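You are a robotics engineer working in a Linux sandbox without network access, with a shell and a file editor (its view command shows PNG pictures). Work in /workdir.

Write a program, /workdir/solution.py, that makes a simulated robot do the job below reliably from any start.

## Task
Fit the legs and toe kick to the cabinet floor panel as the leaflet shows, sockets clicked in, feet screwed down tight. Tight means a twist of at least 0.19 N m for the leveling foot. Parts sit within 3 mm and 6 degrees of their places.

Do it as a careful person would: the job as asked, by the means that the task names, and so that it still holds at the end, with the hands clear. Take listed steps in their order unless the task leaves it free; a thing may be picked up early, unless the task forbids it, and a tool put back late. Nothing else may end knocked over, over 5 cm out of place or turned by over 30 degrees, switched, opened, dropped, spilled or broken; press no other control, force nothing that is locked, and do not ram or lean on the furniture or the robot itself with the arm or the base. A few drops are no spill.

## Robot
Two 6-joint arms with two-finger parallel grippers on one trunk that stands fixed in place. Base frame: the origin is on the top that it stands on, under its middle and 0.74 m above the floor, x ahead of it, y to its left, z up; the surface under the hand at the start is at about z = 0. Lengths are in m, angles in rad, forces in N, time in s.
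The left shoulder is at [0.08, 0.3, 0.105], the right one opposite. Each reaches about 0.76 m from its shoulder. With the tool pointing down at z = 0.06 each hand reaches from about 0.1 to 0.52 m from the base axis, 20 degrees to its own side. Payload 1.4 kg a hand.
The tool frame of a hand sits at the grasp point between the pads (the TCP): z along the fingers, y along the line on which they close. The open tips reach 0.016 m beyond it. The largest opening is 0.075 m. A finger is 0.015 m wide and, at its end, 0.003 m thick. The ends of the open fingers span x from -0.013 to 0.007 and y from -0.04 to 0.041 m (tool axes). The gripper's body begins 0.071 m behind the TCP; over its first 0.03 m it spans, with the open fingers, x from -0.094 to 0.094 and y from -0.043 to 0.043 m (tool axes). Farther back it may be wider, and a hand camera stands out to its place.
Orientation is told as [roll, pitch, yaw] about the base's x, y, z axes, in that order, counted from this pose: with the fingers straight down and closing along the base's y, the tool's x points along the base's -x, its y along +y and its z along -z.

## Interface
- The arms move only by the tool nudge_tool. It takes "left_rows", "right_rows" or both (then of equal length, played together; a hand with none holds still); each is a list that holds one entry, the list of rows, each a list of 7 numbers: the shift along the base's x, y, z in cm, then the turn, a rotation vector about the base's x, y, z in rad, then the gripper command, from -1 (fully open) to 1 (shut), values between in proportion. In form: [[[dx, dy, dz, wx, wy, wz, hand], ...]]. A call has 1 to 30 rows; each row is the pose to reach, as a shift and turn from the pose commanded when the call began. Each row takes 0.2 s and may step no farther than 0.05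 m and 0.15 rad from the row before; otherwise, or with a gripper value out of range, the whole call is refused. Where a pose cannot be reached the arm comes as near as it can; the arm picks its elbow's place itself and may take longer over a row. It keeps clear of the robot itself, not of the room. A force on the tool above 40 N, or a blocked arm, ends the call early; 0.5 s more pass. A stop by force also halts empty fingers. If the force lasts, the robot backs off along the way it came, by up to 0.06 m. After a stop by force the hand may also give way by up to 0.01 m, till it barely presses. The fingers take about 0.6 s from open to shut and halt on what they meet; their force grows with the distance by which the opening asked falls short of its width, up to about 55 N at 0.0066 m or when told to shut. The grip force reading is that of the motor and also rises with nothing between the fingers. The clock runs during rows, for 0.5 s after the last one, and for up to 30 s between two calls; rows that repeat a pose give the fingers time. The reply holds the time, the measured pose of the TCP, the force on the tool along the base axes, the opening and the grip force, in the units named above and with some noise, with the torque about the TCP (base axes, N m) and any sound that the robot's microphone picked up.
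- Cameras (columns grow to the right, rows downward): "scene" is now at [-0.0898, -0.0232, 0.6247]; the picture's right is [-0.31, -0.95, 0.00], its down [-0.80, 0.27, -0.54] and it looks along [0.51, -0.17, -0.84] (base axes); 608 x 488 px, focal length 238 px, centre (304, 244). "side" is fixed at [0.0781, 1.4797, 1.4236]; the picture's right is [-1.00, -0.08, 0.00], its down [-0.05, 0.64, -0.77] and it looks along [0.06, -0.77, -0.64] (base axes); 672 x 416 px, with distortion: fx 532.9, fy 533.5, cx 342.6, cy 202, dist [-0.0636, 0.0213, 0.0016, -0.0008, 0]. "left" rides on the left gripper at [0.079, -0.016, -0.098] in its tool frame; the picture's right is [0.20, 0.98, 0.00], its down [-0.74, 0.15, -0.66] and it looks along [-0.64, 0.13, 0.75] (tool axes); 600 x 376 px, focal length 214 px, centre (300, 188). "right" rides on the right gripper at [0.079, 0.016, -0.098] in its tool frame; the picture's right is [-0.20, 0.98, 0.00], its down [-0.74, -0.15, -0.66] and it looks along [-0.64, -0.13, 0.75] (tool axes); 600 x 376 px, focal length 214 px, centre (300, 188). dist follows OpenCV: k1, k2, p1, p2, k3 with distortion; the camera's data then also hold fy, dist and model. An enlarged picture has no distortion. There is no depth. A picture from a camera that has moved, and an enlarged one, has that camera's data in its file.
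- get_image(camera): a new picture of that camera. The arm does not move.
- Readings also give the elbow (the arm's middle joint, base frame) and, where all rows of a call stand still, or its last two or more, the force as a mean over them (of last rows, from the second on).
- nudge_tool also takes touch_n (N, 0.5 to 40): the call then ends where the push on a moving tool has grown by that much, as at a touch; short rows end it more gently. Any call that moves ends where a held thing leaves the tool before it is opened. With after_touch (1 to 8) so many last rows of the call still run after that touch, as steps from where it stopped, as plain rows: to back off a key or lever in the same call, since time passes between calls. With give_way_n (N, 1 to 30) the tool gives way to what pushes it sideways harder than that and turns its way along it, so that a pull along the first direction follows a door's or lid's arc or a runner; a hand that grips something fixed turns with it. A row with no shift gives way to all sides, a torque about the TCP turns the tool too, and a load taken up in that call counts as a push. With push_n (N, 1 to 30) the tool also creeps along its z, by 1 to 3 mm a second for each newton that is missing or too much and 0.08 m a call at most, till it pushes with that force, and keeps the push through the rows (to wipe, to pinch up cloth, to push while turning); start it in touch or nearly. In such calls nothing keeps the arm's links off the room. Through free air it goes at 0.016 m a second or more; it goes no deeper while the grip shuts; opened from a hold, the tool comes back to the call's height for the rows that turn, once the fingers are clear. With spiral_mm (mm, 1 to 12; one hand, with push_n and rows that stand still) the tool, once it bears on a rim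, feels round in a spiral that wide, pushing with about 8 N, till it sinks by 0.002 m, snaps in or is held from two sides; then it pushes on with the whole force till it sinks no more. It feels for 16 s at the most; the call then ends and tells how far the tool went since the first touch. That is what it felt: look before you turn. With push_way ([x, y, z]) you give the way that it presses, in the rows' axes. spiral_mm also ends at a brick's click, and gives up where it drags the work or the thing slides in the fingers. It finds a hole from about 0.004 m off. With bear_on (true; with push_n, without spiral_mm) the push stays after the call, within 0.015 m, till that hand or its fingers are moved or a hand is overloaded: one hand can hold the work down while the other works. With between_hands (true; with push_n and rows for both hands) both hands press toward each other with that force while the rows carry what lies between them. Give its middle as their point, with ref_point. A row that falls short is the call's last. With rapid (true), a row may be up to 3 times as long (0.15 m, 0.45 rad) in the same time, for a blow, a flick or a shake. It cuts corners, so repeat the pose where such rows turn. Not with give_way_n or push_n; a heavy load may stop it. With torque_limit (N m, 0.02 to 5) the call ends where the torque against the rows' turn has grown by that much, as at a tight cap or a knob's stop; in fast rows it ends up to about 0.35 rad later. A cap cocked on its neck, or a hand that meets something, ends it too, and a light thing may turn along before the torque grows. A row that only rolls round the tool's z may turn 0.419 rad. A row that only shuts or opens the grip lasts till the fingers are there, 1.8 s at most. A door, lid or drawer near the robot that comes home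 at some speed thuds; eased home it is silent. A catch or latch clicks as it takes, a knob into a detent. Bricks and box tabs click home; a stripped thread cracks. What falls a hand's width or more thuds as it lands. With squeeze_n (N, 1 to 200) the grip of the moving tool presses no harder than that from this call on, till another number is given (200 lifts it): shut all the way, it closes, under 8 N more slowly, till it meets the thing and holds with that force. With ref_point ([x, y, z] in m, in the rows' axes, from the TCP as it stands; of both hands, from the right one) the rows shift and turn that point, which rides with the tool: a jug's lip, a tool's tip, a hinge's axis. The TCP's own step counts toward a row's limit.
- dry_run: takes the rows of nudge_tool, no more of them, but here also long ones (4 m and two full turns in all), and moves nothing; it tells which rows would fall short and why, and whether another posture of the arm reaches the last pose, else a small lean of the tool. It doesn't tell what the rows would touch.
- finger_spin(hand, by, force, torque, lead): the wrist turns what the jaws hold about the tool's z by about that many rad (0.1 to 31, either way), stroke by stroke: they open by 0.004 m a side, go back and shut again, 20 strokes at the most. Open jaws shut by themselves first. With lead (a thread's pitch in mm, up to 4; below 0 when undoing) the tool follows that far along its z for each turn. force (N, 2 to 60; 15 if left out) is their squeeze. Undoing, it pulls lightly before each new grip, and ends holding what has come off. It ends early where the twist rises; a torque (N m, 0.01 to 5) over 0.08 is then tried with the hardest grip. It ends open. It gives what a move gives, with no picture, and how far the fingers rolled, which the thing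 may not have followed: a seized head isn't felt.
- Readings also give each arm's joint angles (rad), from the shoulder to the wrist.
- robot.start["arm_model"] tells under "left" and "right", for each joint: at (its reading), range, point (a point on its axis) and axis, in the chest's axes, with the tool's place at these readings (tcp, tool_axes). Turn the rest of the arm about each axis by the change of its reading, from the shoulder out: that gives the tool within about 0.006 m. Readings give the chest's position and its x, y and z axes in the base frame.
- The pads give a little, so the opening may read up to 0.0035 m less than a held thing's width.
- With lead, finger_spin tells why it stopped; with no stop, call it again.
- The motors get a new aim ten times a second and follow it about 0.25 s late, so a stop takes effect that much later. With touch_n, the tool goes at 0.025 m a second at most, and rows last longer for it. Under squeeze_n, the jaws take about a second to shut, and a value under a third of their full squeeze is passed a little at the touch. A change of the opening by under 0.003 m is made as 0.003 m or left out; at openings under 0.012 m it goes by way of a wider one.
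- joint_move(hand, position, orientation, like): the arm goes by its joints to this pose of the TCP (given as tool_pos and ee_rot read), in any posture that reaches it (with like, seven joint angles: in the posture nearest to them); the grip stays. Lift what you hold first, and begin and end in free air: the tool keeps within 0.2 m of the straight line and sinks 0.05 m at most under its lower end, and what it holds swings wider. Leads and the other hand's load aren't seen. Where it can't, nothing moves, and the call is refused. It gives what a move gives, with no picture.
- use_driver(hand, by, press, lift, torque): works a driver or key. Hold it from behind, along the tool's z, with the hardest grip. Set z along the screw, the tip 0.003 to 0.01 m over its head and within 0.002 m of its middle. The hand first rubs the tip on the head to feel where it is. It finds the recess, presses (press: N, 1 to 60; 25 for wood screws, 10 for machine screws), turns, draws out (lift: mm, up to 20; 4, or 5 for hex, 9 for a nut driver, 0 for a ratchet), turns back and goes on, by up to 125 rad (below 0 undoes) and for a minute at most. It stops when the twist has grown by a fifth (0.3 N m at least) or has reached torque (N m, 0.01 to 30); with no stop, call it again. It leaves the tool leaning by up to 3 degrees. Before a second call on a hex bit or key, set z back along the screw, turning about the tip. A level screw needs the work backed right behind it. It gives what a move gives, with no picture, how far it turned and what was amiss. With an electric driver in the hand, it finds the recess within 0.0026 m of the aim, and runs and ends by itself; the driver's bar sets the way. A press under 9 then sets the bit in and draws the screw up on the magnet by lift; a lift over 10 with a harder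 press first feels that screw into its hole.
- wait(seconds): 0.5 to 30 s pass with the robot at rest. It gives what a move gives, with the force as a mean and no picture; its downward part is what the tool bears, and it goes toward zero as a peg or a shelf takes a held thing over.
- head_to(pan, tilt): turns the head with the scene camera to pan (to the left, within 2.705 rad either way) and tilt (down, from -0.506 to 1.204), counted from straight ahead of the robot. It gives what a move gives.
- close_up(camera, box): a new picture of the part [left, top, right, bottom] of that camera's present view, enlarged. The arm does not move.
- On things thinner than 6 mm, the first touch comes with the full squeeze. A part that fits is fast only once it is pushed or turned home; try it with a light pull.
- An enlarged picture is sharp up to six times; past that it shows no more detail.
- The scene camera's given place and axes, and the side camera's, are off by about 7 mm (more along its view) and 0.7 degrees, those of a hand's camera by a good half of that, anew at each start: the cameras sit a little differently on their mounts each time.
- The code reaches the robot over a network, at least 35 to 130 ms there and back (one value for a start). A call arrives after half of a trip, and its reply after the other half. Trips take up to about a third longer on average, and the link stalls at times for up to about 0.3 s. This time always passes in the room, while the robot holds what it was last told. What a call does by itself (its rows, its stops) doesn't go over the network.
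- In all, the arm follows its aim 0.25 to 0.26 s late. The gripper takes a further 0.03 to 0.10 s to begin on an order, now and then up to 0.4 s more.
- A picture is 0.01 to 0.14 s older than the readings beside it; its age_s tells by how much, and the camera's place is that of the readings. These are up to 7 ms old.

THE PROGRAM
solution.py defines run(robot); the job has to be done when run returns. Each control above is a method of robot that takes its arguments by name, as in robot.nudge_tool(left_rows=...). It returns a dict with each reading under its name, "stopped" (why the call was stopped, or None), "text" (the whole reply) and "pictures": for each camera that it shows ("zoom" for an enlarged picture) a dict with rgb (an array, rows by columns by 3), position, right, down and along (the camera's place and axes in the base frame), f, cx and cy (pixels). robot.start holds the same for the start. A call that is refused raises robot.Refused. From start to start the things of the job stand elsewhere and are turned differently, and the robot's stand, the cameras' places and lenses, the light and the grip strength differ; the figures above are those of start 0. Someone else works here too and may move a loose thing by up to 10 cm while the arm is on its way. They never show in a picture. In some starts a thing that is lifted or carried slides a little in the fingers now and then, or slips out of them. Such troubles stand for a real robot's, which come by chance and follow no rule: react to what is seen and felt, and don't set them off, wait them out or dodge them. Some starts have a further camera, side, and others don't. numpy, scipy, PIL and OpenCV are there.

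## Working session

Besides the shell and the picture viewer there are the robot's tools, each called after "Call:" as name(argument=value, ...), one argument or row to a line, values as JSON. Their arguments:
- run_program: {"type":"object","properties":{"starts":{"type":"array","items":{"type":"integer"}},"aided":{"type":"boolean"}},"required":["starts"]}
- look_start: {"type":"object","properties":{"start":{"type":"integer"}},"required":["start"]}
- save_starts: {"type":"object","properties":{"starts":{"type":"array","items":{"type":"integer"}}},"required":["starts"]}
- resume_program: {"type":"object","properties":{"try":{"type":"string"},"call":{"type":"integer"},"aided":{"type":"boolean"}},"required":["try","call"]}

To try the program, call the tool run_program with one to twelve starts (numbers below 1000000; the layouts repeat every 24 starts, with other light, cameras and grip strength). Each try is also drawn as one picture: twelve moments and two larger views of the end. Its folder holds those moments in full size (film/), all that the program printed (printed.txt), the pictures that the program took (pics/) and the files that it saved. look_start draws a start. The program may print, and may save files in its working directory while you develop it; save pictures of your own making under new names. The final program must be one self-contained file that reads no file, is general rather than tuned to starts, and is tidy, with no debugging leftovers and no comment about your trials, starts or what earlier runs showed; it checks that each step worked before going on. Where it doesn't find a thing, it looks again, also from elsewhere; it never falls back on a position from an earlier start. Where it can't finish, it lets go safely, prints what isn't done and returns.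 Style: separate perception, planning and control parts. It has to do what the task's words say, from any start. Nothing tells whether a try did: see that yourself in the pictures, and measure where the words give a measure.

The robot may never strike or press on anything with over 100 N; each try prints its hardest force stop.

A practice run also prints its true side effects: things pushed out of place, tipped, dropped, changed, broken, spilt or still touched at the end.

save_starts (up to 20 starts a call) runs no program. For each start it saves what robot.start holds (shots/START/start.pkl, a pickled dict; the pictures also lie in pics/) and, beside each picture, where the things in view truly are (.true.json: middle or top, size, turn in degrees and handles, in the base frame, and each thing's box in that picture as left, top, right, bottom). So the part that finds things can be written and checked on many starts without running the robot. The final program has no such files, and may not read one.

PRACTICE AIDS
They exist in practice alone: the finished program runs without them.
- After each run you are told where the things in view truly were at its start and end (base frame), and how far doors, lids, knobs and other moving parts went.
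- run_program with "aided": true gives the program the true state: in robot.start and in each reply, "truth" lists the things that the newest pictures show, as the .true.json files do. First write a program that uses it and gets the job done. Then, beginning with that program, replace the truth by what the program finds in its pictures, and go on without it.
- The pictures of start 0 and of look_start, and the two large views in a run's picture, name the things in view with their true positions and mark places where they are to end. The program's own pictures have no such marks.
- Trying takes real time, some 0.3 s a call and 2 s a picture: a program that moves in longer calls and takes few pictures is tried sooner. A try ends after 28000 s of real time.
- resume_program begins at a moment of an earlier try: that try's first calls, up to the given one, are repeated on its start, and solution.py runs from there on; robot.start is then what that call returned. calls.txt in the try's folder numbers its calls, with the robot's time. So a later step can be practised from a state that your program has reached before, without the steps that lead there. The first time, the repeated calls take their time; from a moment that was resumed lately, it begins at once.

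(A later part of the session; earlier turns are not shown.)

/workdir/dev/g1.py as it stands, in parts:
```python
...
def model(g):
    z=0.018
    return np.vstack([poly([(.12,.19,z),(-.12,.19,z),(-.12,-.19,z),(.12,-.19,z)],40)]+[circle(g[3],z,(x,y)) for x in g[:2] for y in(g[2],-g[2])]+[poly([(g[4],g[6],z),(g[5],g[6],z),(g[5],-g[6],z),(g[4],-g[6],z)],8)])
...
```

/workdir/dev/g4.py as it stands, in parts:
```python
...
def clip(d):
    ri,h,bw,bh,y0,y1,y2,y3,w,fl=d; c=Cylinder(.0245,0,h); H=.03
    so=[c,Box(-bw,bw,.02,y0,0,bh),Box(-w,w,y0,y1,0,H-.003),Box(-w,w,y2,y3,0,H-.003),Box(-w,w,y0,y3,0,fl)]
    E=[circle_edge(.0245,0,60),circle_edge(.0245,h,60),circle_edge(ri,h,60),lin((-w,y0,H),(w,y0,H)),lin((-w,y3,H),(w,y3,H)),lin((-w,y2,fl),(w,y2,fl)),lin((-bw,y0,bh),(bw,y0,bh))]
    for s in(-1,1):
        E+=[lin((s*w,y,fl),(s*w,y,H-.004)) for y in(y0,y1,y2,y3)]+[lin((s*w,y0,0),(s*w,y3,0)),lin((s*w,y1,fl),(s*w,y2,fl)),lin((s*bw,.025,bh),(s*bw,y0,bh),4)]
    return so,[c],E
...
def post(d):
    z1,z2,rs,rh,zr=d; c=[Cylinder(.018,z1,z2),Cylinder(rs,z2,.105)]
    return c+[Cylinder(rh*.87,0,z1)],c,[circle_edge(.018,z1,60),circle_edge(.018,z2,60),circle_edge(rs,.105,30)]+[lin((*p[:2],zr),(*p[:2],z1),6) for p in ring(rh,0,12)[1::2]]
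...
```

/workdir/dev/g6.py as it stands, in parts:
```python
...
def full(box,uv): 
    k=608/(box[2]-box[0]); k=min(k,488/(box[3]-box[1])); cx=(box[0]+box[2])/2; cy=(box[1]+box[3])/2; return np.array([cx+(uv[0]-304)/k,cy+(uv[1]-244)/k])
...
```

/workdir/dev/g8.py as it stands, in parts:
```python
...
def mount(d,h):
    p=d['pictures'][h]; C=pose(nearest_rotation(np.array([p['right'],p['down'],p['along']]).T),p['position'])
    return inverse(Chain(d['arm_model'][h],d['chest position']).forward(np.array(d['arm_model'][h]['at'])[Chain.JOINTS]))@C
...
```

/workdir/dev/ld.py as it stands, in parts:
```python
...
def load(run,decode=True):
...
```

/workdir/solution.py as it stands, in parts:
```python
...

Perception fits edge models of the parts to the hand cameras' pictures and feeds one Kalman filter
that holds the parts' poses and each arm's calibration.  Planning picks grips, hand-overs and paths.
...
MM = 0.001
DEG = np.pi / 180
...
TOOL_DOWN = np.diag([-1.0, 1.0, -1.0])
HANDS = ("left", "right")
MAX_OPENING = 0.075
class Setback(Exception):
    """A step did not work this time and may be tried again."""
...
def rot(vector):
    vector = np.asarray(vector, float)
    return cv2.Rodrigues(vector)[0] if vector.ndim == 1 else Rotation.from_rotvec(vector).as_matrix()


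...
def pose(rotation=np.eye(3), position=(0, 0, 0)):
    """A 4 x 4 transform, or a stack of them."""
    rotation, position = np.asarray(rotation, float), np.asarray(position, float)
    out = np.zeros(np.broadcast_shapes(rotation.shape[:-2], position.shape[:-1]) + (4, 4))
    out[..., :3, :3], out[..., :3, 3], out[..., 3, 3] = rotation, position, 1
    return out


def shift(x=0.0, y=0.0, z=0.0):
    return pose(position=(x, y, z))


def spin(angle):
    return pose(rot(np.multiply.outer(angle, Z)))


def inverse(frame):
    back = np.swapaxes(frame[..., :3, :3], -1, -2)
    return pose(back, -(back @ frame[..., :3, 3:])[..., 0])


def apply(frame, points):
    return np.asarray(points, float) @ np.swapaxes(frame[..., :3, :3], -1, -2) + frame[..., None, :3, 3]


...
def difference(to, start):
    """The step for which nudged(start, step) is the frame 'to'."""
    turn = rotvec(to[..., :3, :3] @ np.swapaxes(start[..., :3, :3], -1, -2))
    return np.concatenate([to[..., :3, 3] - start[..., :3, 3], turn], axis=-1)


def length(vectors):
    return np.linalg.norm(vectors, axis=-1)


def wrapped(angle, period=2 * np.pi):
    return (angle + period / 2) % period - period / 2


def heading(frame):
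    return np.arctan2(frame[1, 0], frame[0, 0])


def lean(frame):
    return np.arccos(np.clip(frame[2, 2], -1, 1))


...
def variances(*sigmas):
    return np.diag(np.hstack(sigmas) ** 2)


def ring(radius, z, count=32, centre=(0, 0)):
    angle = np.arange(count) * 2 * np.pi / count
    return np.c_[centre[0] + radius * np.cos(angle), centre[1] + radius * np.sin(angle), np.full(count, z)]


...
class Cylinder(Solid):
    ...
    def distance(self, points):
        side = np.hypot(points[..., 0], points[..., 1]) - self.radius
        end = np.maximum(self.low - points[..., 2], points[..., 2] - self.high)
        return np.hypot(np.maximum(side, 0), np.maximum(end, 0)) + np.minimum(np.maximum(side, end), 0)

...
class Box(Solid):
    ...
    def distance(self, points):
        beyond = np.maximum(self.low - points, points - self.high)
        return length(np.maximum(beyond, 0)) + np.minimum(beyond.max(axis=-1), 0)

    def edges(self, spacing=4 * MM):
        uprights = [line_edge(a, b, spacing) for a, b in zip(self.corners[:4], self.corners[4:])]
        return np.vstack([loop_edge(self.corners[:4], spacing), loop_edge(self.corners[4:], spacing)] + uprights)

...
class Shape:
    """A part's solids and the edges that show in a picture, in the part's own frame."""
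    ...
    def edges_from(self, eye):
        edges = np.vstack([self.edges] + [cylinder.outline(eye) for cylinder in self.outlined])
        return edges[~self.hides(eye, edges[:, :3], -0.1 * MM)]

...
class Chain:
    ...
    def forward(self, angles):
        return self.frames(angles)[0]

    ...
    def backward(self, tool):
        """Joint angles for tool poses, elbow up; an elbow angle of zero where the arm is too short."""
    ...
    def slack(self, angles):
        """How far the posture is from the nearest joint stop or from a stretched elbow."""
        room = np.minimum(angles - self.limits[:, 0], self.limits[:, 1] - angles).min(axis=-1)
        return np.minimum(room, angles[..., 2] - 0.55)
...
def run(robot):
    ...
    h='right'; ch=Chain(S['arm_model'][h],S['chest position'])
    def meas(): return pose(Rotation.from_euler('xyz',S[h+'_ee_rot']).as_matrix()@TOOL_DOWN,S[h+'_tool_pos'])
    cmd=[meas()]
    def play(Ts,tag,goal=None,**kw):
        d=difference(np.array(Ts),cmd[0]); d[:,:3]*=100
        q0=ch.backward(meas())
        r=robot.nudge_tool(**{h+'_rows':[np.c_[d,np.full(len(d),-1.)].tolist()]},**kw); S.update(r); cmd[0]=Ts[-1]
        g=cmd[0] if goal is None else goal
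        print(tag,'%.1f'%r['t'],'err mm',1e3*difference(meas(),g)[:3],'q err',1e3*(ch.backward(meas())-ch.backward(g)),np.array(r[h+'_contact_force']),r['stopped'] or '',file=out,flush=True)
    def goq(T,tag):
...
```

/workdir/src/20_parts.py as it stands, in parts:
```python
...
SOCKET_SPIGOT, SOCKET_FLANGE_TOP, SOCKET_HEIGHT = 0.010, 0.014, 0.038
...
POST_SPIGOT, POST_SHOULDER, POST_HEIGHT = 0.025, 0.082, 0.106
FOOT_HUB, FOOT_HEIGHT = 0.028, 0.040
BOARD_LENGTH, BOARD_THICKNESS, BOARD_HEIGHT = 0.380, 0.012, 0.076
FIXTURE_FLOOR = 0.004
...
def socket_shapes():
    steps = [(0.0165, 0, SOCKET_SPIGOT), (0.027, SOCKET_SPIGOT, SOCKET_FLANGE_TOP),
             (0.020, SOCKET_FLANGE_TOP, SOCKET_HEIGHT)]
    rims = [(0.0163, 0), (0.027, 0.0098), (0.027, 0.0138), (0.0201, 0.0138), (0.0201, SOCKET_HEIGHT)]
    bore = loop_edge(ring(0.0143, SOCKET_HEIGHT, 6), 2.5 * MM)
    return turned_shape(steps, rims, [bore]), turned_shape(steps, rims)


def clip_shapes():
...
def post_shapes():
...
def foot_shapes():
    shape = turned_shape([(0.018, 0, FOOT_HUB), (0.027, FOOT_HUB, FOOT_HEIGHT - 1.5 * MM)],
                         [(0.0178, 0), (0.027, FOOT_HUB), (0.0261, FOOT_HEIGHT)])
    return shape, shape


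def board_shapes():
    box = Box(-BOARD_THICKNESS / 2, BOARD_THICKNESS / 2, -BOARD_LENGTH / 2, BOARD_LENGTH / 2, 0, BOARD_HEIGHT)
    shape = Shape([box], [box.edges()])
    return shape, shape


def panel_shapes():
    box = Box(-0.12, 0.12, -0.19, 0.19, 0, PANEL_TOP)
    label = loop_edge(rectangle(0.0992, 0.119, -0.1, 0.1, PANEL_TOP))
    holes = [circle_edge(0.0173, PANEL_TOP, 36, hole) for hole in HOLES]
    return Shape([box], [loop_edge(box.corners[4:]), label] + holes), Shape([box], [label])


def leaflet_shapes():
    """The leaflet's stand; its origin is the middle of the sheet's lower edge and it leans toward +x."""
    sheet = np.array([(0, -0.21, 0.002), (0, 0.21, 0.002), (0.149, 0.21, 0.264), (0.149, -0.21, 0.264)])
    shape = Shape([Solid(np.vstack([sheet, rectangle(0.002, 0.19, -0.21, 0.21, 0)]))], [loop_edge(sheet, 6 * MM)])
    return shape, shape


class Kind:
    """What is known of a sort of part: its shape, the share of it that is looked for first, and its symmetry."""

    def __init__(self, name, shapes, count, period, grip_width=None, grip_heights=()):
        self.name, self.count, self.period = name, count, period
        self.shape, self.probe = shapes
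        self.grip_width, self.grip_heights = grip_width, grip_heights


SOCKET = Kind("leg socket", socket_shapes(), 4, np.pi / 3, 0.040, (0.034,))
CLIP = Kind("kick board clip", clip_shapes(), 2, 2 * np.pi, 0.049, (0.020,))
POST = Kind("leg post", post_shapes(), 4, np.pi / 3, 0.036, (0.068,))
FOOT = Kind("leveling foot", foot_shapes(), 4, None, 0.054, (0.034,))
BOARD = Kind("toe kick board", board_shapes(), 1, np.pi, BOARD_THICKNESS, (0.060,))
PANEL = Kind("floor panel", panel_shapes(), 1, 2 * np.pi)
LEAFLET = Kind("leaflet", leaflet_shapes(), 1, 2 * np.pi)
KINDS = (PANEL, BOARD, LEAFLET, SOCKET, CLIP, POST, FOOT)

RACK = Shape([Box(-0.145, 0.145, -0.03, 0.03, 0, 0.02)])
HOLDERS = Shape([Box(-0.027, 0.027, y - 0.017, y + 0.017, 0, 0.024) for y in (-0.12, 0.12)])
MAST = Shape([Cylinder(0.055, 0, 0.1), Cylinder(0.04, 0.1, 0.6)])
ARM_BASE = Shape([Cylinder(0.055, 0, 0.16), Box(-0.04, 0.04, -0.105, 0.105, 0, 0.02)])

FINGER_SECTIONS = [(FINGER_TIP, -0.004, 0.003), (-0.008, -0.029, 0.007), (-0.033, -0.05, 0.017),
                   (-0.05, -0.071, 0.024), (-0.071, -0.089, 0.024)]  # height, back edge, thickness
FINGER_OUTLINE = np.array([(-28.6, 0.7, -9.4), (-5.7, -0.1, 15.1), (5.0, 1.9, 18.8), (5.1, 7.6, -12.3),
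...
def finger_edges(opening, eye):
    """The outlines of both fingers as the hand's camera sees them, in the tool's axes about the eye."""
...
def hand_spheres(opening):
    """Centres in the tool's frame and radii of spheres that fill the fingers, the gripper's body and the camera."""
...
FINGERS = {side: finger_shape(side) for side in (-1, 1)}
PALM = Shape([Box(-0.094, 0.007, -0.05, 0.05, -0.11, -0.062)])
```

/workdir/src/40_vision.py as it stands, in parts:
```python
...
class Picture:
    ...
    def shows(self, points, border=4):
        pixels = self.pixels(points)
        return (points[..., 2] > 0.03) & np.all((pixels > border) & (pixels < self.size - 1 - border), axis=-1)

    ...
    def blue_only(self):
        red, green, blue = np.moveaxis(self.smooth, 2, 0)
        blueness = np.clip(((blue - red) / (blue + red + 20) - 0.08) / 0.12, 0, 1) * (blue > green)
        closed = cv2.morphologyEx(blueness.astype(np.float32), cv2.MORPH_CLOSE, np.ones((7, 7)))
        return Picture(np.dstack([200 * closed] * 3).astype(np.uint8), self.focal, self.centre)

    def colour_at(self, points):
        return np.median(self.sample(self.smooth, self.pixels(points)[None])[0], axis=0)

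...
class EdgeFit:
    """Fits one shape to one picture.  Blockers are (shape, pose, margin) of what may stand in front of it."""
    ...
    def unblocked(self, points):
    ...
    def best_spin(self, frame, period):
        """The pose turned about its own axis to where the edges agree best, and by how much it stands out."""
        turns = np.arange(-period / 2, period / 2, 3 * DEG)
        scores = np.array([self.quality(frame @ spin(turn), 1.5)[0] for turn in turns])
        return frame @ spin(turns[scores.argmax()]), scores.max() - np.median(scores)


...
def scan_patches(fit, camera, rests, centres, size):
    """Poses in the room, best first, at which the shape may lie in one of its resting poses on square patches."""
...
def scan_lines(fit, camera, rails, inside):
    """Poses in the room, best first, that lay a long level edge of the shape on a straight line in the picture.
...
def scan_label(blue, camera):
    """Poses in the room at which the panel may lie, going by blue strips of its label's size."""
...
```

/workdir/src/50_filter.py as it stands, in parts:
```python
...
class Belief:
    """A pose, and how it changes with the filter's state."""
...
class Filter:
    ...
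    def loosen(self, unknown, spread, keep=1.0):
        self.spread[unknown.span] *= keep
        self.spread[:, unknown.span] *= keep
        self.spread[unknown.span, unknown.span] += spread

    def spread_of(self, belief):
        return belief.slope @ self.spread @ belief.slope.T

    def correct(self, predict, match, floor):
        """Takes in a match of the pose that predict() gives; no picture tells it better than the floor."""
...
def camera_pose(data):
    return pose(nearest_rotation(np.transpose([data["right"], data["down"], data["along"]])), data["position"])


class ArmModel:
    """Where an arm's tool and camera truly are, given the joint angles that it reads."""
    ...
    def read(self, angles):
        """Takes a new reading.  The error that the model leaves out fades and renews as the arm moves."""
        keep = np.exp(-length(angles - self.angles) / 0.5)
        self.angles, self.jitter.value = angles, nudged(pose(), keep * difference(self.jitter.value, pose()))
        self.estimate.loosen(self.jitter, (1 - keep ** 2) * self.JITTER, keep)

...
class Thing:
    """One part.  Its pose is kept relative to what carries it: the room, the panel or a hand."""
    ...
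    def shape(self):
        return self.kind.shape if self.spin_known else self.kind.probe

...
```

View /workdir/pics/a.png

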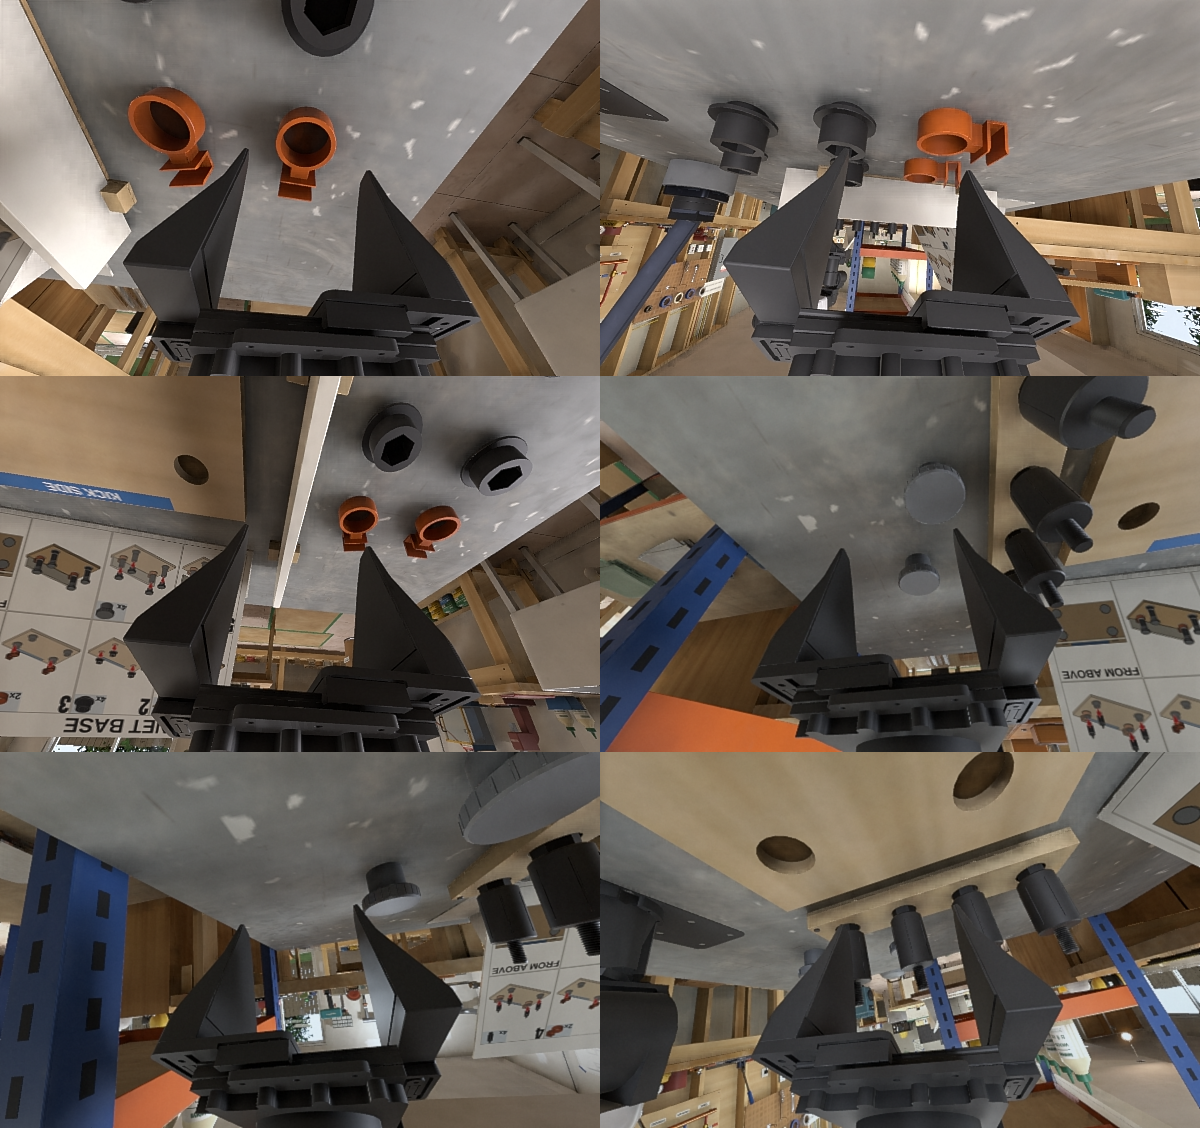

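```bash
cd /workdir; python - <<'E'
p='src/20_parts.py'; s=open(p).read()
a=s.index('class Kind:'); b=s.index('KINDS = ')
s=s[:a]+'''class Kind:
    """What is known of a sort of part.

    The probe is the share of its shape that looks the same however the part is turned; the period is the turn
    after which all of it does.  It is gripped across this width and at these heights; rise is how far the hand
    keeps above it, or it above its seat, to be clear.
    """

    def __init__(self, name, shapes, count, period, width=None, heights=(), rise=0.045):
        self.name, self.count, self.period = name, count, period
        self.shape, self.probe = shapes
        self.width, self.heights, self.rise = width, heights, rise


SOCKET = Kind("leg socket", socket_shapes(), 4, np.pi / 3, 0.040, (0.031,))
CLIP = Kind("kick board clip", clip_shapes(), 2, 2 * np.pi, 0.049, (0.017,))
POST = Kind("leg post", post_shapes(), 4, np.pi / 3, 0.036, (0.066,), rise=0.065)
FOOT = Kind("leveling foot", foot_shapes(), 4, 10 * DEG, 0.054, (0.034,), rise=0.038)
BOARD = Kind("toe kick board", board_shapes(), 1, np.pi, BOARD_THICKNESS, (0.055,))
PANEL = Kind("floor panel", panel_shapes(), 1, 2 * np.pi)
LEAFLET = Kind("leaflet", leaflet_shapes(), 1, 2 * np.pi)
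'''+s[b:]
s=s.replace('''
FINGER_SECTIONS =''','''TABLE = Shape([Box(-1, 1, -1, 1, -0.1, 0)])
SURROUNDINGS = Shape([Box(-1, 1, -1, -0.74, 0, 1), Box(-1, 1, 0.74, 1, 0, 1), Box(-1, -0.2, -1, 1, 0, 1)])
UNSEEN = Shape([Box(-1, 1, -1, 1, 0, 0.12)])

FINGER_SECTIONS =''')
open(p,'w').write(s)
E
cat > src/55_scene.py <<'E'


# ======================================================================================
# Perception: the scene, and what one picture tells about it
# ======================================================================================

CELL = 0.04
CELLS = np.array(list(itertools.product(np.arange(-0.1, 0.66, CELL), np.arange(-0.7, 0.71, CELL), [0.0])))
FIT_FLOOR = variances([0.15 * MM] * 3, [0.12 * DEG] * 3)


def lying(sideways, turn):
    """The spread of a pose that rests on a level surface."""
    return variances(sideways, sideways, 0.3 * MM, 0.2 * DEG, 0.2 * DEG, turn)


class Scene:
    def __init__(self, start):
        self.estimate = Filter()
        self.arms = {hand: ArmModel(hand, start, self.estimate) for hand in HANDS}
        self.things = [Thing(kind, self.estimate) for kind in KINDS for _ in range(kind.count)]
        self.panel, self.board, self.leaflet = self.things[:3]
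        self.fixtures = {}

    def all(self, kind):
        return [thing for thing in self.things if thing.kind is kind]

    def known(self):
        return [thing for thing in self.things if thing.known]

    def missing(self):
        return [thing for thing in self.things if not thing.known]

    def bodies(self, but=()):
        """The shape and pose of everything on the table that is known."""
        return [(thing.shape, thing.frame) for thing in self.known() if thing not in but] + list(self.fixtures.values())

    def note_fixtures(self):
        """The posts' rack and the board's holders are where those parts are first seen to stand."""
        if self.board.known:
            self.fixtures.setdefault("holders", (HOLDERS, self.board.frame @ shift(z=-FIXTURE_FLOOR)))
        posts = self.all(POST)
        if all(post.known for post in posts):
            places = np.array([post.frame[:2, 3] for post in posts])
            along = np.linalg.svd(places - places.mean(axis=0))[2][0]
            self.fixtures.setdefault("rack", (RACK, shift(*places.mean(axis=0)) @ spin(np.arctan2(along[1], along[0]))))

    def is_free(self, point, room):
        return all(shape.distance(apply(inverse(frame), point))[0] > room for shape, frame in self.bodies())


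class View:
    """One picture from a hand's camera."""

    def __init__(self, scene, hand, data):
        self.scene, self.arm, self.picture = scene, scene.arms[hand], Picture.of(data)
        self.arm.read(self.arm.chain.backward(camera_pose(data) @ inverse(self.arm.read_mount)))

    @property
    def camera(self):
        return self.arm.frame @ self.arm.mount.value

    def fit(self, shape, thing=None, picture=None):
        tool, view = inverse(self.arm.mount.value), inverse(self.camera)
        blockers = [(PALM, tool, 2 * MM)]
        blockers += [(FINGERS[side], tool @ shift(y=side * self.arm.opening / 2), 1.5 * MM) for side in FINGERS]
        for body, frame in self.scene.bodies(but=[thing]):
            blockers.append((body, view @ frame, -0.5 * MM if body is PANEL.shape else 1.0 * MM))
        return EdgeFit(picture or self.picture, shape, blockers)

    def predict(self, thing):
        return self.arm.camera().inverse() @ thing.belief()

    def prior(self, thing):
        belief = self.predict(thing)
        return belief.frame, self.scene.estimate.spread_of(belief)

    def accept(self, thing, match):
        thing.misses = 0
        self.scene.estimate.correct(lambda: self.predict(thing), match, FIT_FLOOR)

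    def calibrate_mount(self):
        """The fingers show in every picture, and so tell how the camera sits on the hand."""
        eye = self.arm.read_mount[:3, 3]

        def predict():
            return self.arm.mount.belief().inverse() @ Belief(shift(*eye))

        fit = EdgeFit(self.picture, finger_edges(self.arm.opening, eye))
        match = fit.best(predict().frame, self.scene.estimate.spread_of(predict()))
        note("mount", self.arm.hand, match and match.quality)  #DEV
        if match and match.quality > 0.45:
            self.scene.estimate.correct(predict, match, variances([0.5 * MM] * 3, [0.2 * DEG] * 3))

    def track(self, thing):
        """Refits a known thing.  Returns whether it was seen, or None if the picture can't tell."""
        frame, spread = self.prior(thing)
        fit, small = self.fit(thing.shape, thing), thing.shape.radius < 0.1
        size = self.picture.focal * thing.shape.radius / length(apply(frame, thing.shape.middle)[0])
        shown = len(fit.edges(frame, most=10 ** 4))
        if size < 15 or shown < (0.4 if small else 0.15) * len(thing.shape.edges_from(inverse(frame)[:3, 3])) or shown < 25:
            return None
        match = fit.best(frame, spread)
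        seen = bool(match and match.quality > 0.36 and match.surprise < 30)
        note_fit("track", self, thing, match, seen)  #DEV
        if seen:
            self.accept(thing, match)
        else:
            thing.misses += 1
        return seen

    def track_all(self):
        """Refits the known things in the picture, the panel first and then from near to far."""
        eye = self.camera[:3, 3]
        order = sorted(self.scene.known(), key=lambda t: (t is not self.scene.panel, length(t.frame[:3, 3] - eye)))
        return {thing: self.track(thing) for thing in order}

    def find_spin(self, thing):
        """Finds how a part is turned about its own axis, once its place is known."""
        frame = self.predict(thing).frame
        best, lead = self.fit(thing.kind.shape, thing).best_spin(frame, thing.kind.period)
        note("spin", thing.kind.name, round(lead, 3))  #DEV
        if lead > 0.035:
            turn = inverse(frame) @ best
            thing.pose.value, thing.spin_known = thing.pose.value @ turn, True
            axis = np.r_[0, 0, 0, thing.pose.value[:3, 2]]
            self.scene.estimate.loosen(thing.pose, np.outer(axis, axis) * (3 * DEG) ** 2)
            self.track(thing)

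    def try_pose(self, thing, frame, spread):
        thing.put(None, frame, spread)
        match = self.fit(thing.shape, thing).best(*self.prior(thing))
        thing.put(None, None, 0 * spread)
        return match

    def adopt(self, thing, frame, spread, match):
        thing.put(None, frame, spread)
        self.accept(thing, match)
        note_fit("FOUND", self, thing, match, True)  #DEV

    def find_panel(self):
        panel, blue, spread = self.scene.panel, self.picture.blue_only(), lying(0.02, 6 * DEG)
        panel.spin_known, tries = True, []
        for frame in scan_label(blue, self.camera):
            panel.put(None, frame, spread)
            guess, prior = self.prior(panel)
            rough = self.fit(PANEL.probe, panel, blue).best(guess, prior)
            if rough and rough.quality > 0.3:
                narrowed = np.linalg.inv(np.linalg.inv(prior) + 0.05 * rough.information)
                match = self.fit(PANEL.shape, panel).best(rough.frame, narrowed)
                tries += [(match, frame)] if match else []
                note_fit("try", self, panel, match, None)  #DEV
            panel.put(None, None, 0 * spread)
        match, frame = max(tries, key=lambda item: item[0].quality, default=(None, None))
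        if match and match.quality > 0.55 and match.count > 150:
            self.adopt(panel, frame, spread, match)

    def find_long(self, thing, rails):
        """Looks for the board or the leaflet along the picture's straight lines."""
        def inside(point):
            return 0 < point[0] < 0.7 and abs(point[1]) < 0.7 and self.scene.is_free(point, 0.01)

        spread, tries = variances(0.015, 0.015, 1 * MM, 0.7 * DEG, 0.7 * DEG, 2 * DEG), []
        for frame in scan_lines(self.fit(thing.shape), self.camera, rails, inside)[:5]:
            match = self.try_pose(thing, frame, spread)
            note_fit("try", self, thing, match, None, frame)  #DEV
            if match and match.count > 70 and self.scene.is_free(apply(frame, thing.shape.middle), 0.02):
                along = np.r_[match.frame[:3, 1], 0, 0, 0]
                if along @ match.information @ along > (3 * MM) ** -2:
                    tries.append((match, frame))
        match, frame = max(tries, key=lambda item: item[0].quality, default=(None, None))
        if match and match.quality > 0.6:
            self.adopt(thing, frame, spread, match)

    def cells_in_sight(self):
        """Which cells of the table the picture shows near and steeply enough to find a part on them."""
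        camera = self.camera
        near = (length(CELLS - camera[:3, 3]) < 0.5) & (length(CELLS[:, :2] - camera[:2, 3]) < 1.7 * camera[2, 3])
        near[near] = self.fit(None).unblocked(apply(inverse(camera), CELLS[near] + 0.025 * Z))
        return near

    def colour_fits(self, kind, frame):
        """Clips are orange, feet are grey, and sockets and posts are black."""
        radius, height = {SOCKET: (0.018, SOCKET_HEIGHT), CLIP: (0.0225, 0.022), POST: (0.012, POST_SHOULDER),
                          FOOT: (0.015, FOOT_HEIGHT)}[kind]
        red, green, blue = colour = self.picture.colour_at(apply(frame, ring(radius, height, 16)))
        around = self.picture.colour_at(apply(frame, ring(0.05, 0, 24)))
        orange, darkness = (red - green) / (red + green + 10), colour.mean() / (around.mean() + 1)
        self.colour = np.round([orange, darkness, (red - blue) / (red + blue + 10)], 2)  #DEV
        return orange > 0.17 if kind is CLIP else orange < 0.17 and (darkness > 0.55 if kind is FOOT else darkness < 0.95)

    def find_small(self, cells):
        spread, tries = lying(6 * MM, 0.5 * DEG), []
        for kind in (SOCKET, CLIP, POST, FOOT):
            blank = next((thing for thing in self.scene.missing() if thing.kind is kind), None)
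            if blank is None:
                continue
            rests = [shift(z=FIXTURE_FLOOR if kind is POST else 0)]
            frames = scan_patches(self.fit(kind.probe), self.camera, rests, cells, CELL)
            frames = [frame for frame in frames if self.scene.is_free(apply(frame, kind.probe.middle), 0.015)]
            for frame in apart(frames, 0.012)[:8]:
                match = self.try_pose(blank, frame, spread)
                if match and match.count > 50 and self.colour_fits(kind, match.frame):
                    tries.append((match, frame, kind))
                note_fit("try", self, blank, match, getattr(self, "colour", None), frame)  #DEV
        for match, frame, kind in sorted(tries, key=lambda item: -item[0].quality):
            blank = next((thing for thing in self.scene.missing() if thing.kind is kind), None)
            if blank and match.quality > 0.5 and self.scene.is_free(apply(frame, kind.probe.middle), 0.015):
                self.adopt(blank, frame, spread, match)

    def find_missing(self):
        """Looks for all that is not known yet, and returns which cells were searched."""
        scene = self.scene
        if not scene.panel.known:
            self.find_panel()
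        if not scene.board.known:
            self.find_long(scene.board, [(shift(BOARD_THICKNESS / 2, 0, FIXTURE_FLOOR), FIXTURE_FLOOR + BOARD_HEIGHT)])
        if not scene.leaflet.known:
            self.find_long(scene.leaflet, [(pose(), 0.002)])
        in_sight = self.cells_in_sight()
        self.find_small(CELLS[in_sight])
        return in_sight


def apart(frames, distance):
    kept = []
    for frame in frames:
        if all(length(frame[:3, 3] - other[:3, 3]) > distance for other in kept):
            kept.append(frame)
    return kept
E
cat > src/60_planning.py <<'E'


# ======================================================================================
# Planning: free space, paths and viewpoints
# ======================================================================================

FAR = 0.05
TRAVEL_MARGIN = 0.018
JOINT_WEIGHTS = np.array([1.0, 1.0, 1.0, 0.5, 0.5, 0.3])


def link_spheres(joints):
    """Spheres along the upper arm, the forearm and the wrist."""
    spans = [(1, 2, (0.5, 0.75, 1.0), 0.04), (2, 3, (0.2, 0.4, 0.6, 0.8, 1.0), 0.04), (3, 4, (0.5, 1.0), 0.04)]
    centres = [(1 - t) * joints[..., a, :] + t * joints[..., b, :] for a, b, ts, _ in spans for t in ts]
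    return np.stack(centres, axis=-2), np.array([radius for _, _, ts, radius in spans for _ in ts])


def arm_spheres(arm, postures, on_tool):
    tools, joints = arm.frames(postures)
    centres, radii = link_spheres(joints)
    return np.concatenate([centres, apply(tools, on_tool[:, :3])], axis=-2), np.r_[radii, on_tool[:, 3]]


class Space:
    """The room that one arm has, with its fingers this far apart and perhaps with a load in them."""

    def __init__(self, scene, hand, opening, load=None, but=(), extra=(), alone=False):
        self.arm, self.on_tool = scene.arms[hand], hand_spheres(opening)
        if load:
            skin = apply(load.pose.value, load.shape.skin())
            self.on_tool = np.vstack([self.on_tool, np.c_[skin, np.zeros(len(skin))]])
        self.bodies = [(shape, pose()) for shape in (TABLE, SURROUNDINGS, MAST)] + list(extra)
        self.bodies += scene.bodies(but=[load, *but])
        self.bases = [arm.base.value for arm in scene.arms.values()]
        other = next(arm for arm in scene.arms.values() if arm is not self.arm)
        self.other = None if alone else arm_spheres(other, other.angles, hand_spheres(other.opening)[-24:])

    def clearances(self, postures):
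        """For each posture, the gap to each body, counted up to FAR."""
        centres, radii = arm_spheres(self.arm, postures, self.on_tool)
        gaps = [self.gap(shape, frame, centres, radii) for shape, frame in self.bodies]
        gaps += [self.gap(ARM_BASE, frame, centres[:, 8:], radii[8:]) for frame in self.bases]
        gaps.append(self.sphere_gap(centres[:, 10:], radii[10:], centres[:, :2], radii[:2]))
        if self.other:
            gaps.append(self.sphere_gap(centres, radii, self.other[0][None], self.other[1] + 0.01))
        return np.minimum(np.transpose(gaps), FAR)

    @staticmethod
    def gap(shape, frame, centres, radii):
        near = length(centres - apply(frame, shape.middle)) < shape.radius + radii + FAR
        gaps = np.full(near.shape, FAR + radii.max())
        if near.any():
            gaps[near] = shape.distance(apply(inverse(frame), centres[near]))
        return (gaps - radii).min(axis=1)

    @staticmethod
    def sphere_gap(centres, radii, others, other_radii):
        gaps = [(length(centres - others[:, k:k + 1]) - radii).min(axis=1) - radius for k, radius in enumerate(other_radii)]
        return np.min(gaps, axis=0)

    def path(self, goal, random):
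        """Postures that lead from the present one to the goal, by straight moves of the joints."""
        ends = np.array([self.arm.angles, goal])
        end_gaps, end_tools = self.clearances(ends), self.arm.frames(ends)[0]

        def free(postures, margin):
            away = length(self.arm.frames(postures)[0][:, None, :3, 3] - end_tools[:, :3, 3])
            needed = np.minimum(margin, (end_gaps - 1.5 * MM + 0.15 * away[..., None]).min(axis=1))
            return np.all(self.clearances(postures) >= needed, axis=1)

        def free_between(a, b, margin):
            return free(np.linspace(a, b, 3 + int(length((b - a) * JOINT_WEIGHTS) / 0.03)), margin).all()

        if free_between(*ends, TRAVEL_MARGIN):
            return [goal]
        for margin, count in ((TRAVEL_MARGIN, 400), (TRAVEL_MARGIN, 1500), (0.6 * TRAVEL_MARGIN, 3000)):
            nodes = self.detours(ends, count, random)
            nodes = np.vstack([ends, nodes[free(nodes, margin + 3 * MM)][:250]])
            route = shortest_route(nodes, lambda a, b: free_between(a, b, margin))
            if route:
                return route
        raise Setback("no free path")

    def detours(self, ends, count, random):
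        """Reachable postures scattered round the straight way, mostly above it."""
        between = ends[0] + np.clip(random.uniform(-0.2, 1.2, (count, 1)), 0, 1) * (ends[1] - ends[0])
        tools = self.arm.frames(between)[0]
        scatter = random.normal(size=(count, 6)) * (0.07, 0.07, 0.05, 0.2, 0.2, 0.5) + (0, 0, 0.05, 0, 0, 0)
        scatter *= random.uniform(0.3, 1.3, (count, 1))
        postures = self.arm.postures(pose(rot(scatter[:, 3:]) @ tools[:, :3, :3], tools[:, :3, 3] + scatter[:, :3]))
        return postures[self.arm.chain.slack(postures) > 0.08]


def shortest_route(nodes, is_free):
    """The shortest chain from the first node to the second, testing only the links that it would use."""
    costs = length((nodes[:, None] - nodes) * JOINT_WEIGHTS) ** 1.3 + 0.15
    tested = set()
    for _ in range(500):
        before = dijkstra(costs, indices=0, return_predecessors=True)[1]
        if before[1] < 0:
            break
        route = [1]
        while route[0]:
            route.insert(0, before[route[0]])
        for link in zip(route, route[1:]):
            if link not in tested and not is_free(*nodes[list(link)]):
                costs[link] = costs[link[::-1]] = np.inf
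                break
            tested.add(link)
        else:
            return list(nodes[route[1:]])
    return None


def tool_over(arm, bearing, reach, height, tilt=0.0, roll=0.0):
    """Tool poses in polar terms about the arm's base; the tilt leans the fingers outward."""
    place = pose(rot(-np.multiply.outer(tilt, Y)), np.multiply.outer(reach, X) + np.multiply.outer(height, Z))
    return arm.stand @ spin(bearing) @ place @ spin(roll) @ pose(TOOL_DOWN)


def best_viewpoints(scene, hand, picture, wanted, random):
    """Postures from which the hand's camera shows the most of the wanted cells, best first, with their worth."""
    arm = scene.arms[hand]
    draws = random.uniform((-1.9, 0.12, 0.15, -0.1, -1.7), (1.9, 0.33, 0.26, 0.7, 1.7), (900, 5))
    postures = arm.postures(tool_over(arm, *draws.T))
    postures = postures[arm.chain.slack(postures) > 0.1]
    space = Space(scene, hand, MAX_OPENING, extra=[(UNSEEN, pose())], alone=True)
    postures = postures[space.clearances(postures).min(axis=1) > TRAVEL_MARGIN]
    cameras = arm.frames(postures)[0] @ arm.mount.value
    points = apply(inverse(cameras), CELLS + 0.025 * Z)
    columns, rows = np.moveaxis(picture.pixels(points) / picture.size, -1, 0)
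    clear_of_fingers = (rows < 0.42) | (abs(columns - 0.5) > 0.3) & (rows < 0.7)
    steep = length(CELLS[:, :2] - cameras[:, None, :2, 3]) < 1.5 * cameras[:, None, 2, 3]
    sharp = np.clip((0.5 - length(points)) / 0.12, 0, 1)
    worth = (picture.shows(points, 25) * clear_of_fingers * steep * sharp) @ wanted
    worth /= 1 + 0.12 * length((postures - arm.angles) * JOINT_WEIGHTS)
    return [(worth[k], postures[k]) for k in np.argsort(-worth)[:5]]
E
cat > src/70_control.py <<'E'


# ======================================================================================
# Control: one arm
# ======================================================================================

class Arm:
    """Moves one arm.  Joint friction keeps each joint behind its aim, so the aim leads the wanted posture."""

    LEAD = np.array([0.003, 0.011, 0.010, 0.010, 0.005, 0.004])

    def __init__(self, robot, scene, hand):
        self.robot, self.scene, self.hand, self.model = robot, scene, hand, scene.arms[hand]
        self.chain, self.aim = self.model.chain, self.model.angles
        self.grip, self.load, self.reply = -1.0, None, robot.start
        self.random = np.random.default_rng(0)

    @property
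    def force(self):
        return np.array(self.reply[self.hand + "_contact_force"])

    def take(self, reply):
        rotation = Rotation.from_euler("xyz", reply[self.hand + "_ee_rot"]).as_matrix() @ TOOL_DOWN
        self.model.read(self.chain.backward(pose(rotation, reply[self.hand + "_tool_pos"])))
        self.reply, self.model.opening = reply, reply[self.hand + "_width"]

    def send(self, aims, grips=None, **options):
        """Plays one row per aim.  Returns why the robot stopped early, if it did."""
        grips = np.broadcast_to(self.grip if grips is None else grips, len(aims))
        for first in range(0, len(aims), 30):
            batch = slice(first, first + 30)
            steps = difference(self.chain.forward(aims[batch]), self.chain.forward(self.aim)) * np.repeat([100, 1], 3)
            self.take(self.robot.nudge_tool(**{self.hand + "_rows": [np.c_[steps, grips[batch]].tolist()]}, **options))
            self.aim, self.grip = aims[batch][-1], grips[batch][-1]
            note_move(self, options)  #DEV
            if self.reply["stopped"]:
                self.aim = self.model.angles
                return self.reply["stopped"]
        return None

    def aims_along(self, postures, pace):
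        """Aims that take the joints through the postures, with the tool moving at most this far in a row."""
        aims, last, aim = [], self.model.angles, self.aim
        lead = aim - last
        for posture in postures:
            lead = np.where(abs(posture - last) > 0.001, np.sign(posture - last) * self.LEAD, lead)
            tools = self.chain.forward(np.linspace(aim, posture + lead, 21))
            steps = difference(tools[1:], tools[:-1])
            rows = int(20 * max(length(steps[:, :3]).max() / pace, length(steps[:, 3:]).max() / 0.14)) + 1
            aims += list(np.linspace(last + lead if rows > 2 else aim, posture + lead, rows + 1)[1:])
            last, aim = posture, posture + lead
        return np.array(aims)

    def follow(self, postures, pace=0.035, grips=None, **options):
        before = np.vstack([self.model.angles, postures])[-2]
        stopped = self.send(self.aims_along(postures, pace), grips, **options)
        if not stopped:
            moved, lead = self.model.angles - before, self.aim - self.model.angles
            usual = np.sign(moved) * self.LEAD
            self.aim = self.model.angles + np.where(abs(moved) > 0.015, np.clip(lead, usual - 0.004, usual + 0.004), lead)
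        return stopped

    def travel(self, goal, extra=(), opening=None):
        """Goes round the obstacles to a posture."""
        width = max(self.model.opening, opening or 0)
        route = Space(self.scene, self.hand, width, self.load, extra=extra).path(goal, self.random)
        corners = [posture for via in route[:-1] for posture in (via, via)] + [goal]
        stopped = self.follow(corners, grips=None if opening is None else grip_command(opening))
        if stopped:
            raise Setback(stopped)

    def look(self, zoom_on=None):
        """A picture from this hand's camera; enlarged, if points in the room are given to zoom on."""
        if zoom_on is None:
            return View(self.scene, self.hand, self.robot.get_image(camera=self.hand)["pictures"][self.hand])
        whole = self.robot.start["pictures"][self.hand]
        size = np.array(whole["rgb"].shape[1::-1])
        points = apply(inverse(self.model.frame @ self.model.mount.value), zoom_on)
        pixels = points[:, :2] / points[:, 2:] * whole["f"] + (whole["cx"], whole["cy"])
        half = size / 2 * np.clip(((np.ptp(pixels, axis=0) + 20) / size).max(), 0.3, 1.0)
        middle = np.clip((pixels.min(axis=0) + pixels.max(axis=0)) / 2, half, size - half)
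        box = np.r_[middle - half, middle + half].astype(int).tolist()
        return View(self.scene, self.hand, self.robot.close_up(camera=self.hand, box=box)["pictures"]["zoom"])


def grip_command(opening):
    return float(np.clip(1 - 2 * opening / MAX_OPENING, -1, 1))
E
cat > src/80_job.py <<'E'


# ======================================================================================
# The job
# ======================================================================================

class Job:
    def __init__(self, robot):
        self.scene = Scene(robot.start)
        self.arms = {hand: Arm(robot, self.scene, hand) for hand in HANDS}
        self.random = np.random.default_rng(0)
        for hand in HANDS:
            view = View(self.scene, hand, robot.start["pictures"][hand])
            view.calibrate_mount()
        self.picture = view.picture

    def survey(self, wanted, tries):
        """Looks over the wanted cells from ever new viewpoints till nothing is missing."""
        for _ in range(tries):
            if not self.scene.missing():
                break
            options = [(worth, hand, posture) for hand in HANDS
                       for worth, posture in best_viewpoints(self.scene, hand, self.picture, wanted[hand], self.random)]
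            for _, hand, posture in sorted(options, key=lambda option: -option[0]):
                try:
                    self.arms[hand].travel(posture, extra=[(UNSEEN, pose())])
                except Setback:
                    continue
                view = self.arms[hand].look()
                view.track_all()
                searched = view.find_missing()
                for looker in HANDS:
                    wanted[looker][searched] *= 0.2 if looker == hand else 0.6
                note_scene(self.scene)  #DEV
                break

    def first_survey(self):
        reach = {hand: length(CELLS[:, :2] - self.scene.arms[hand].chain.base) for hand in HANDS}
        shared = np.all([distance < 0.55 for distance in reach.values()], axis=0)
        ahead = np.clip(0.3 + CELLS[:, 0] / 0.15, 0.1, 1) * np.clip((0.75 - abs(CELLS[:, 1])) / 0.3, 0, 1)
        self.survey({hand: ahead * (reach[hand] < 0.52) * (1.0 + shared) for hand in HANDS}, 10)
        self.scene.note_fixtures()


def run(robot):
    robot = Logged(robot)  #DEV
    Job(robot).first_survey()
E
cat > dev/hooks.py <<'E'

# ---------------- dev hooks ----------------
import pickle, time
class DEVS: out=None; truth=[]; n=0; draw=None; t0=time.time(); log=None
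class Logged:
    def __init__(s,robot):
        s.r=robot; s.start=robot.start; s.Refused=robot.Refused; DEVS.t0=time.time()
        DEVS.log=open('log.pkl','wb'); DEVS.out=open('out.txt','w'); s.dump('start',{},robot.start,0)
        np.set_printoptions(precision=2,suppress=True,linewidth=190)
    def dump(s,name,kw,r,dt):
        d=dict(r); d['pictures']={c:{k:(v if k!='rgb' else cv2.imencode('.jpg',v,[1,97,cv2.IMWRITE_JPEG_SAMPLING_FACTOR,cv2.IMWRITE_JPEG_SAMPLING_FACTOR_444])[1]) for k,v in p.items()} for c,p in (r.get('pictures') or {}).items()}
        if r.get('truth'): DEVS.truth=r['truth']
        pickle.dump((DEVS.n,name,kw,d,dt),DEVS.log); DEVS.log.flush()
    def __getattr__(s,name):
        if name.startswith('__') or name=='r': raise AttributeError(name)
        def f(**kw):
            t=time.time(); DEVS.n+=1; r=getattr(s.r,name)(**kw); s.dump(name,kw,r,time.time()-t); return r
        return f
def note(*a): print('[%d %.0fs]'%(DEVS.n,time.time()-DEVS.t0),*a,file=DEVS.out,flush=True)
NAMES={'floor panel':('base floor','cabinet floor panel')}
def truth_of(kind,frame):
    c=apply(frame,kind.shape.middle)[0]
    ts=[t for t in DEVS.truth if t['name'] in NAMES.get(kind.name,(kind.name,))]
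    if not ts: return ''
    t=min(ts,key=lambda t:length(np.array(t['centre'])-c))
    return 'err %s yaw %.1f tilt %s/%.1f'%(np.round(1e3*(c-t['centre']),1),wrapped(heading(frame)/DEG-90-t['yaw'],min(180,kind.period/DEG)),t.get('tilt'),lean(frame)/DEG)
def note_fit(tag,view,thing,m,extra,frame=None):
    if m is None: return note('   ',tag,thing.kind.name,None)
    W=view.camera@m.frame
    if tag!='try' or m.quality>0.35: note('   ',tag,thing.kind.name,'q %.2f n %d s %.1f'%(m.quality,m.count,m.surprise),'d %.2f'%length(m.frame[:3,3]),np.round(1e3*W[:3,3]).astype(int),extra,truth_of(thing.kind,W))
    if DEVS.draw: DEVS.draw(tag,view,thing,m,extra)
def note_scene(scene):
    note('missing',[t.kind.name for t in scene.missing()])
def note_move(arm,opt):
    r=arm.reply; h=arm.hand
    note('  move',h,'t %.1f'%r['t'],'tool',np.round(1e3*arm.model.frame[:3,3],1),'lead',np.round(1e3*(arm.aim-arm.model.angles)).astype(int),'F',arm.force,'T',r[h+'_ft_torque'],'w',r[h+'_width'],opt or '',r['stopped'] or '',*[l for l in r['text'].split('\n') if not l.startswith(('left','right','chest','head','t:','stopped','truth'))])
E
cat > build.sh <<'E'
#!/bin/bash
# ./build.sh [final]
cd /workdir
if [ "$1" = final ]; then cat src/*.py | grep -v '#DEV' > solution.py; else cat src/*.py dev/hooks.py $1 > solution.py; fi
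python -c "import ast;ast.parse(open('solution.py').read())" && wc -l solution.py
E
chmod +x build.sh; ./build.sh
```

```text
1405 solution.py
```

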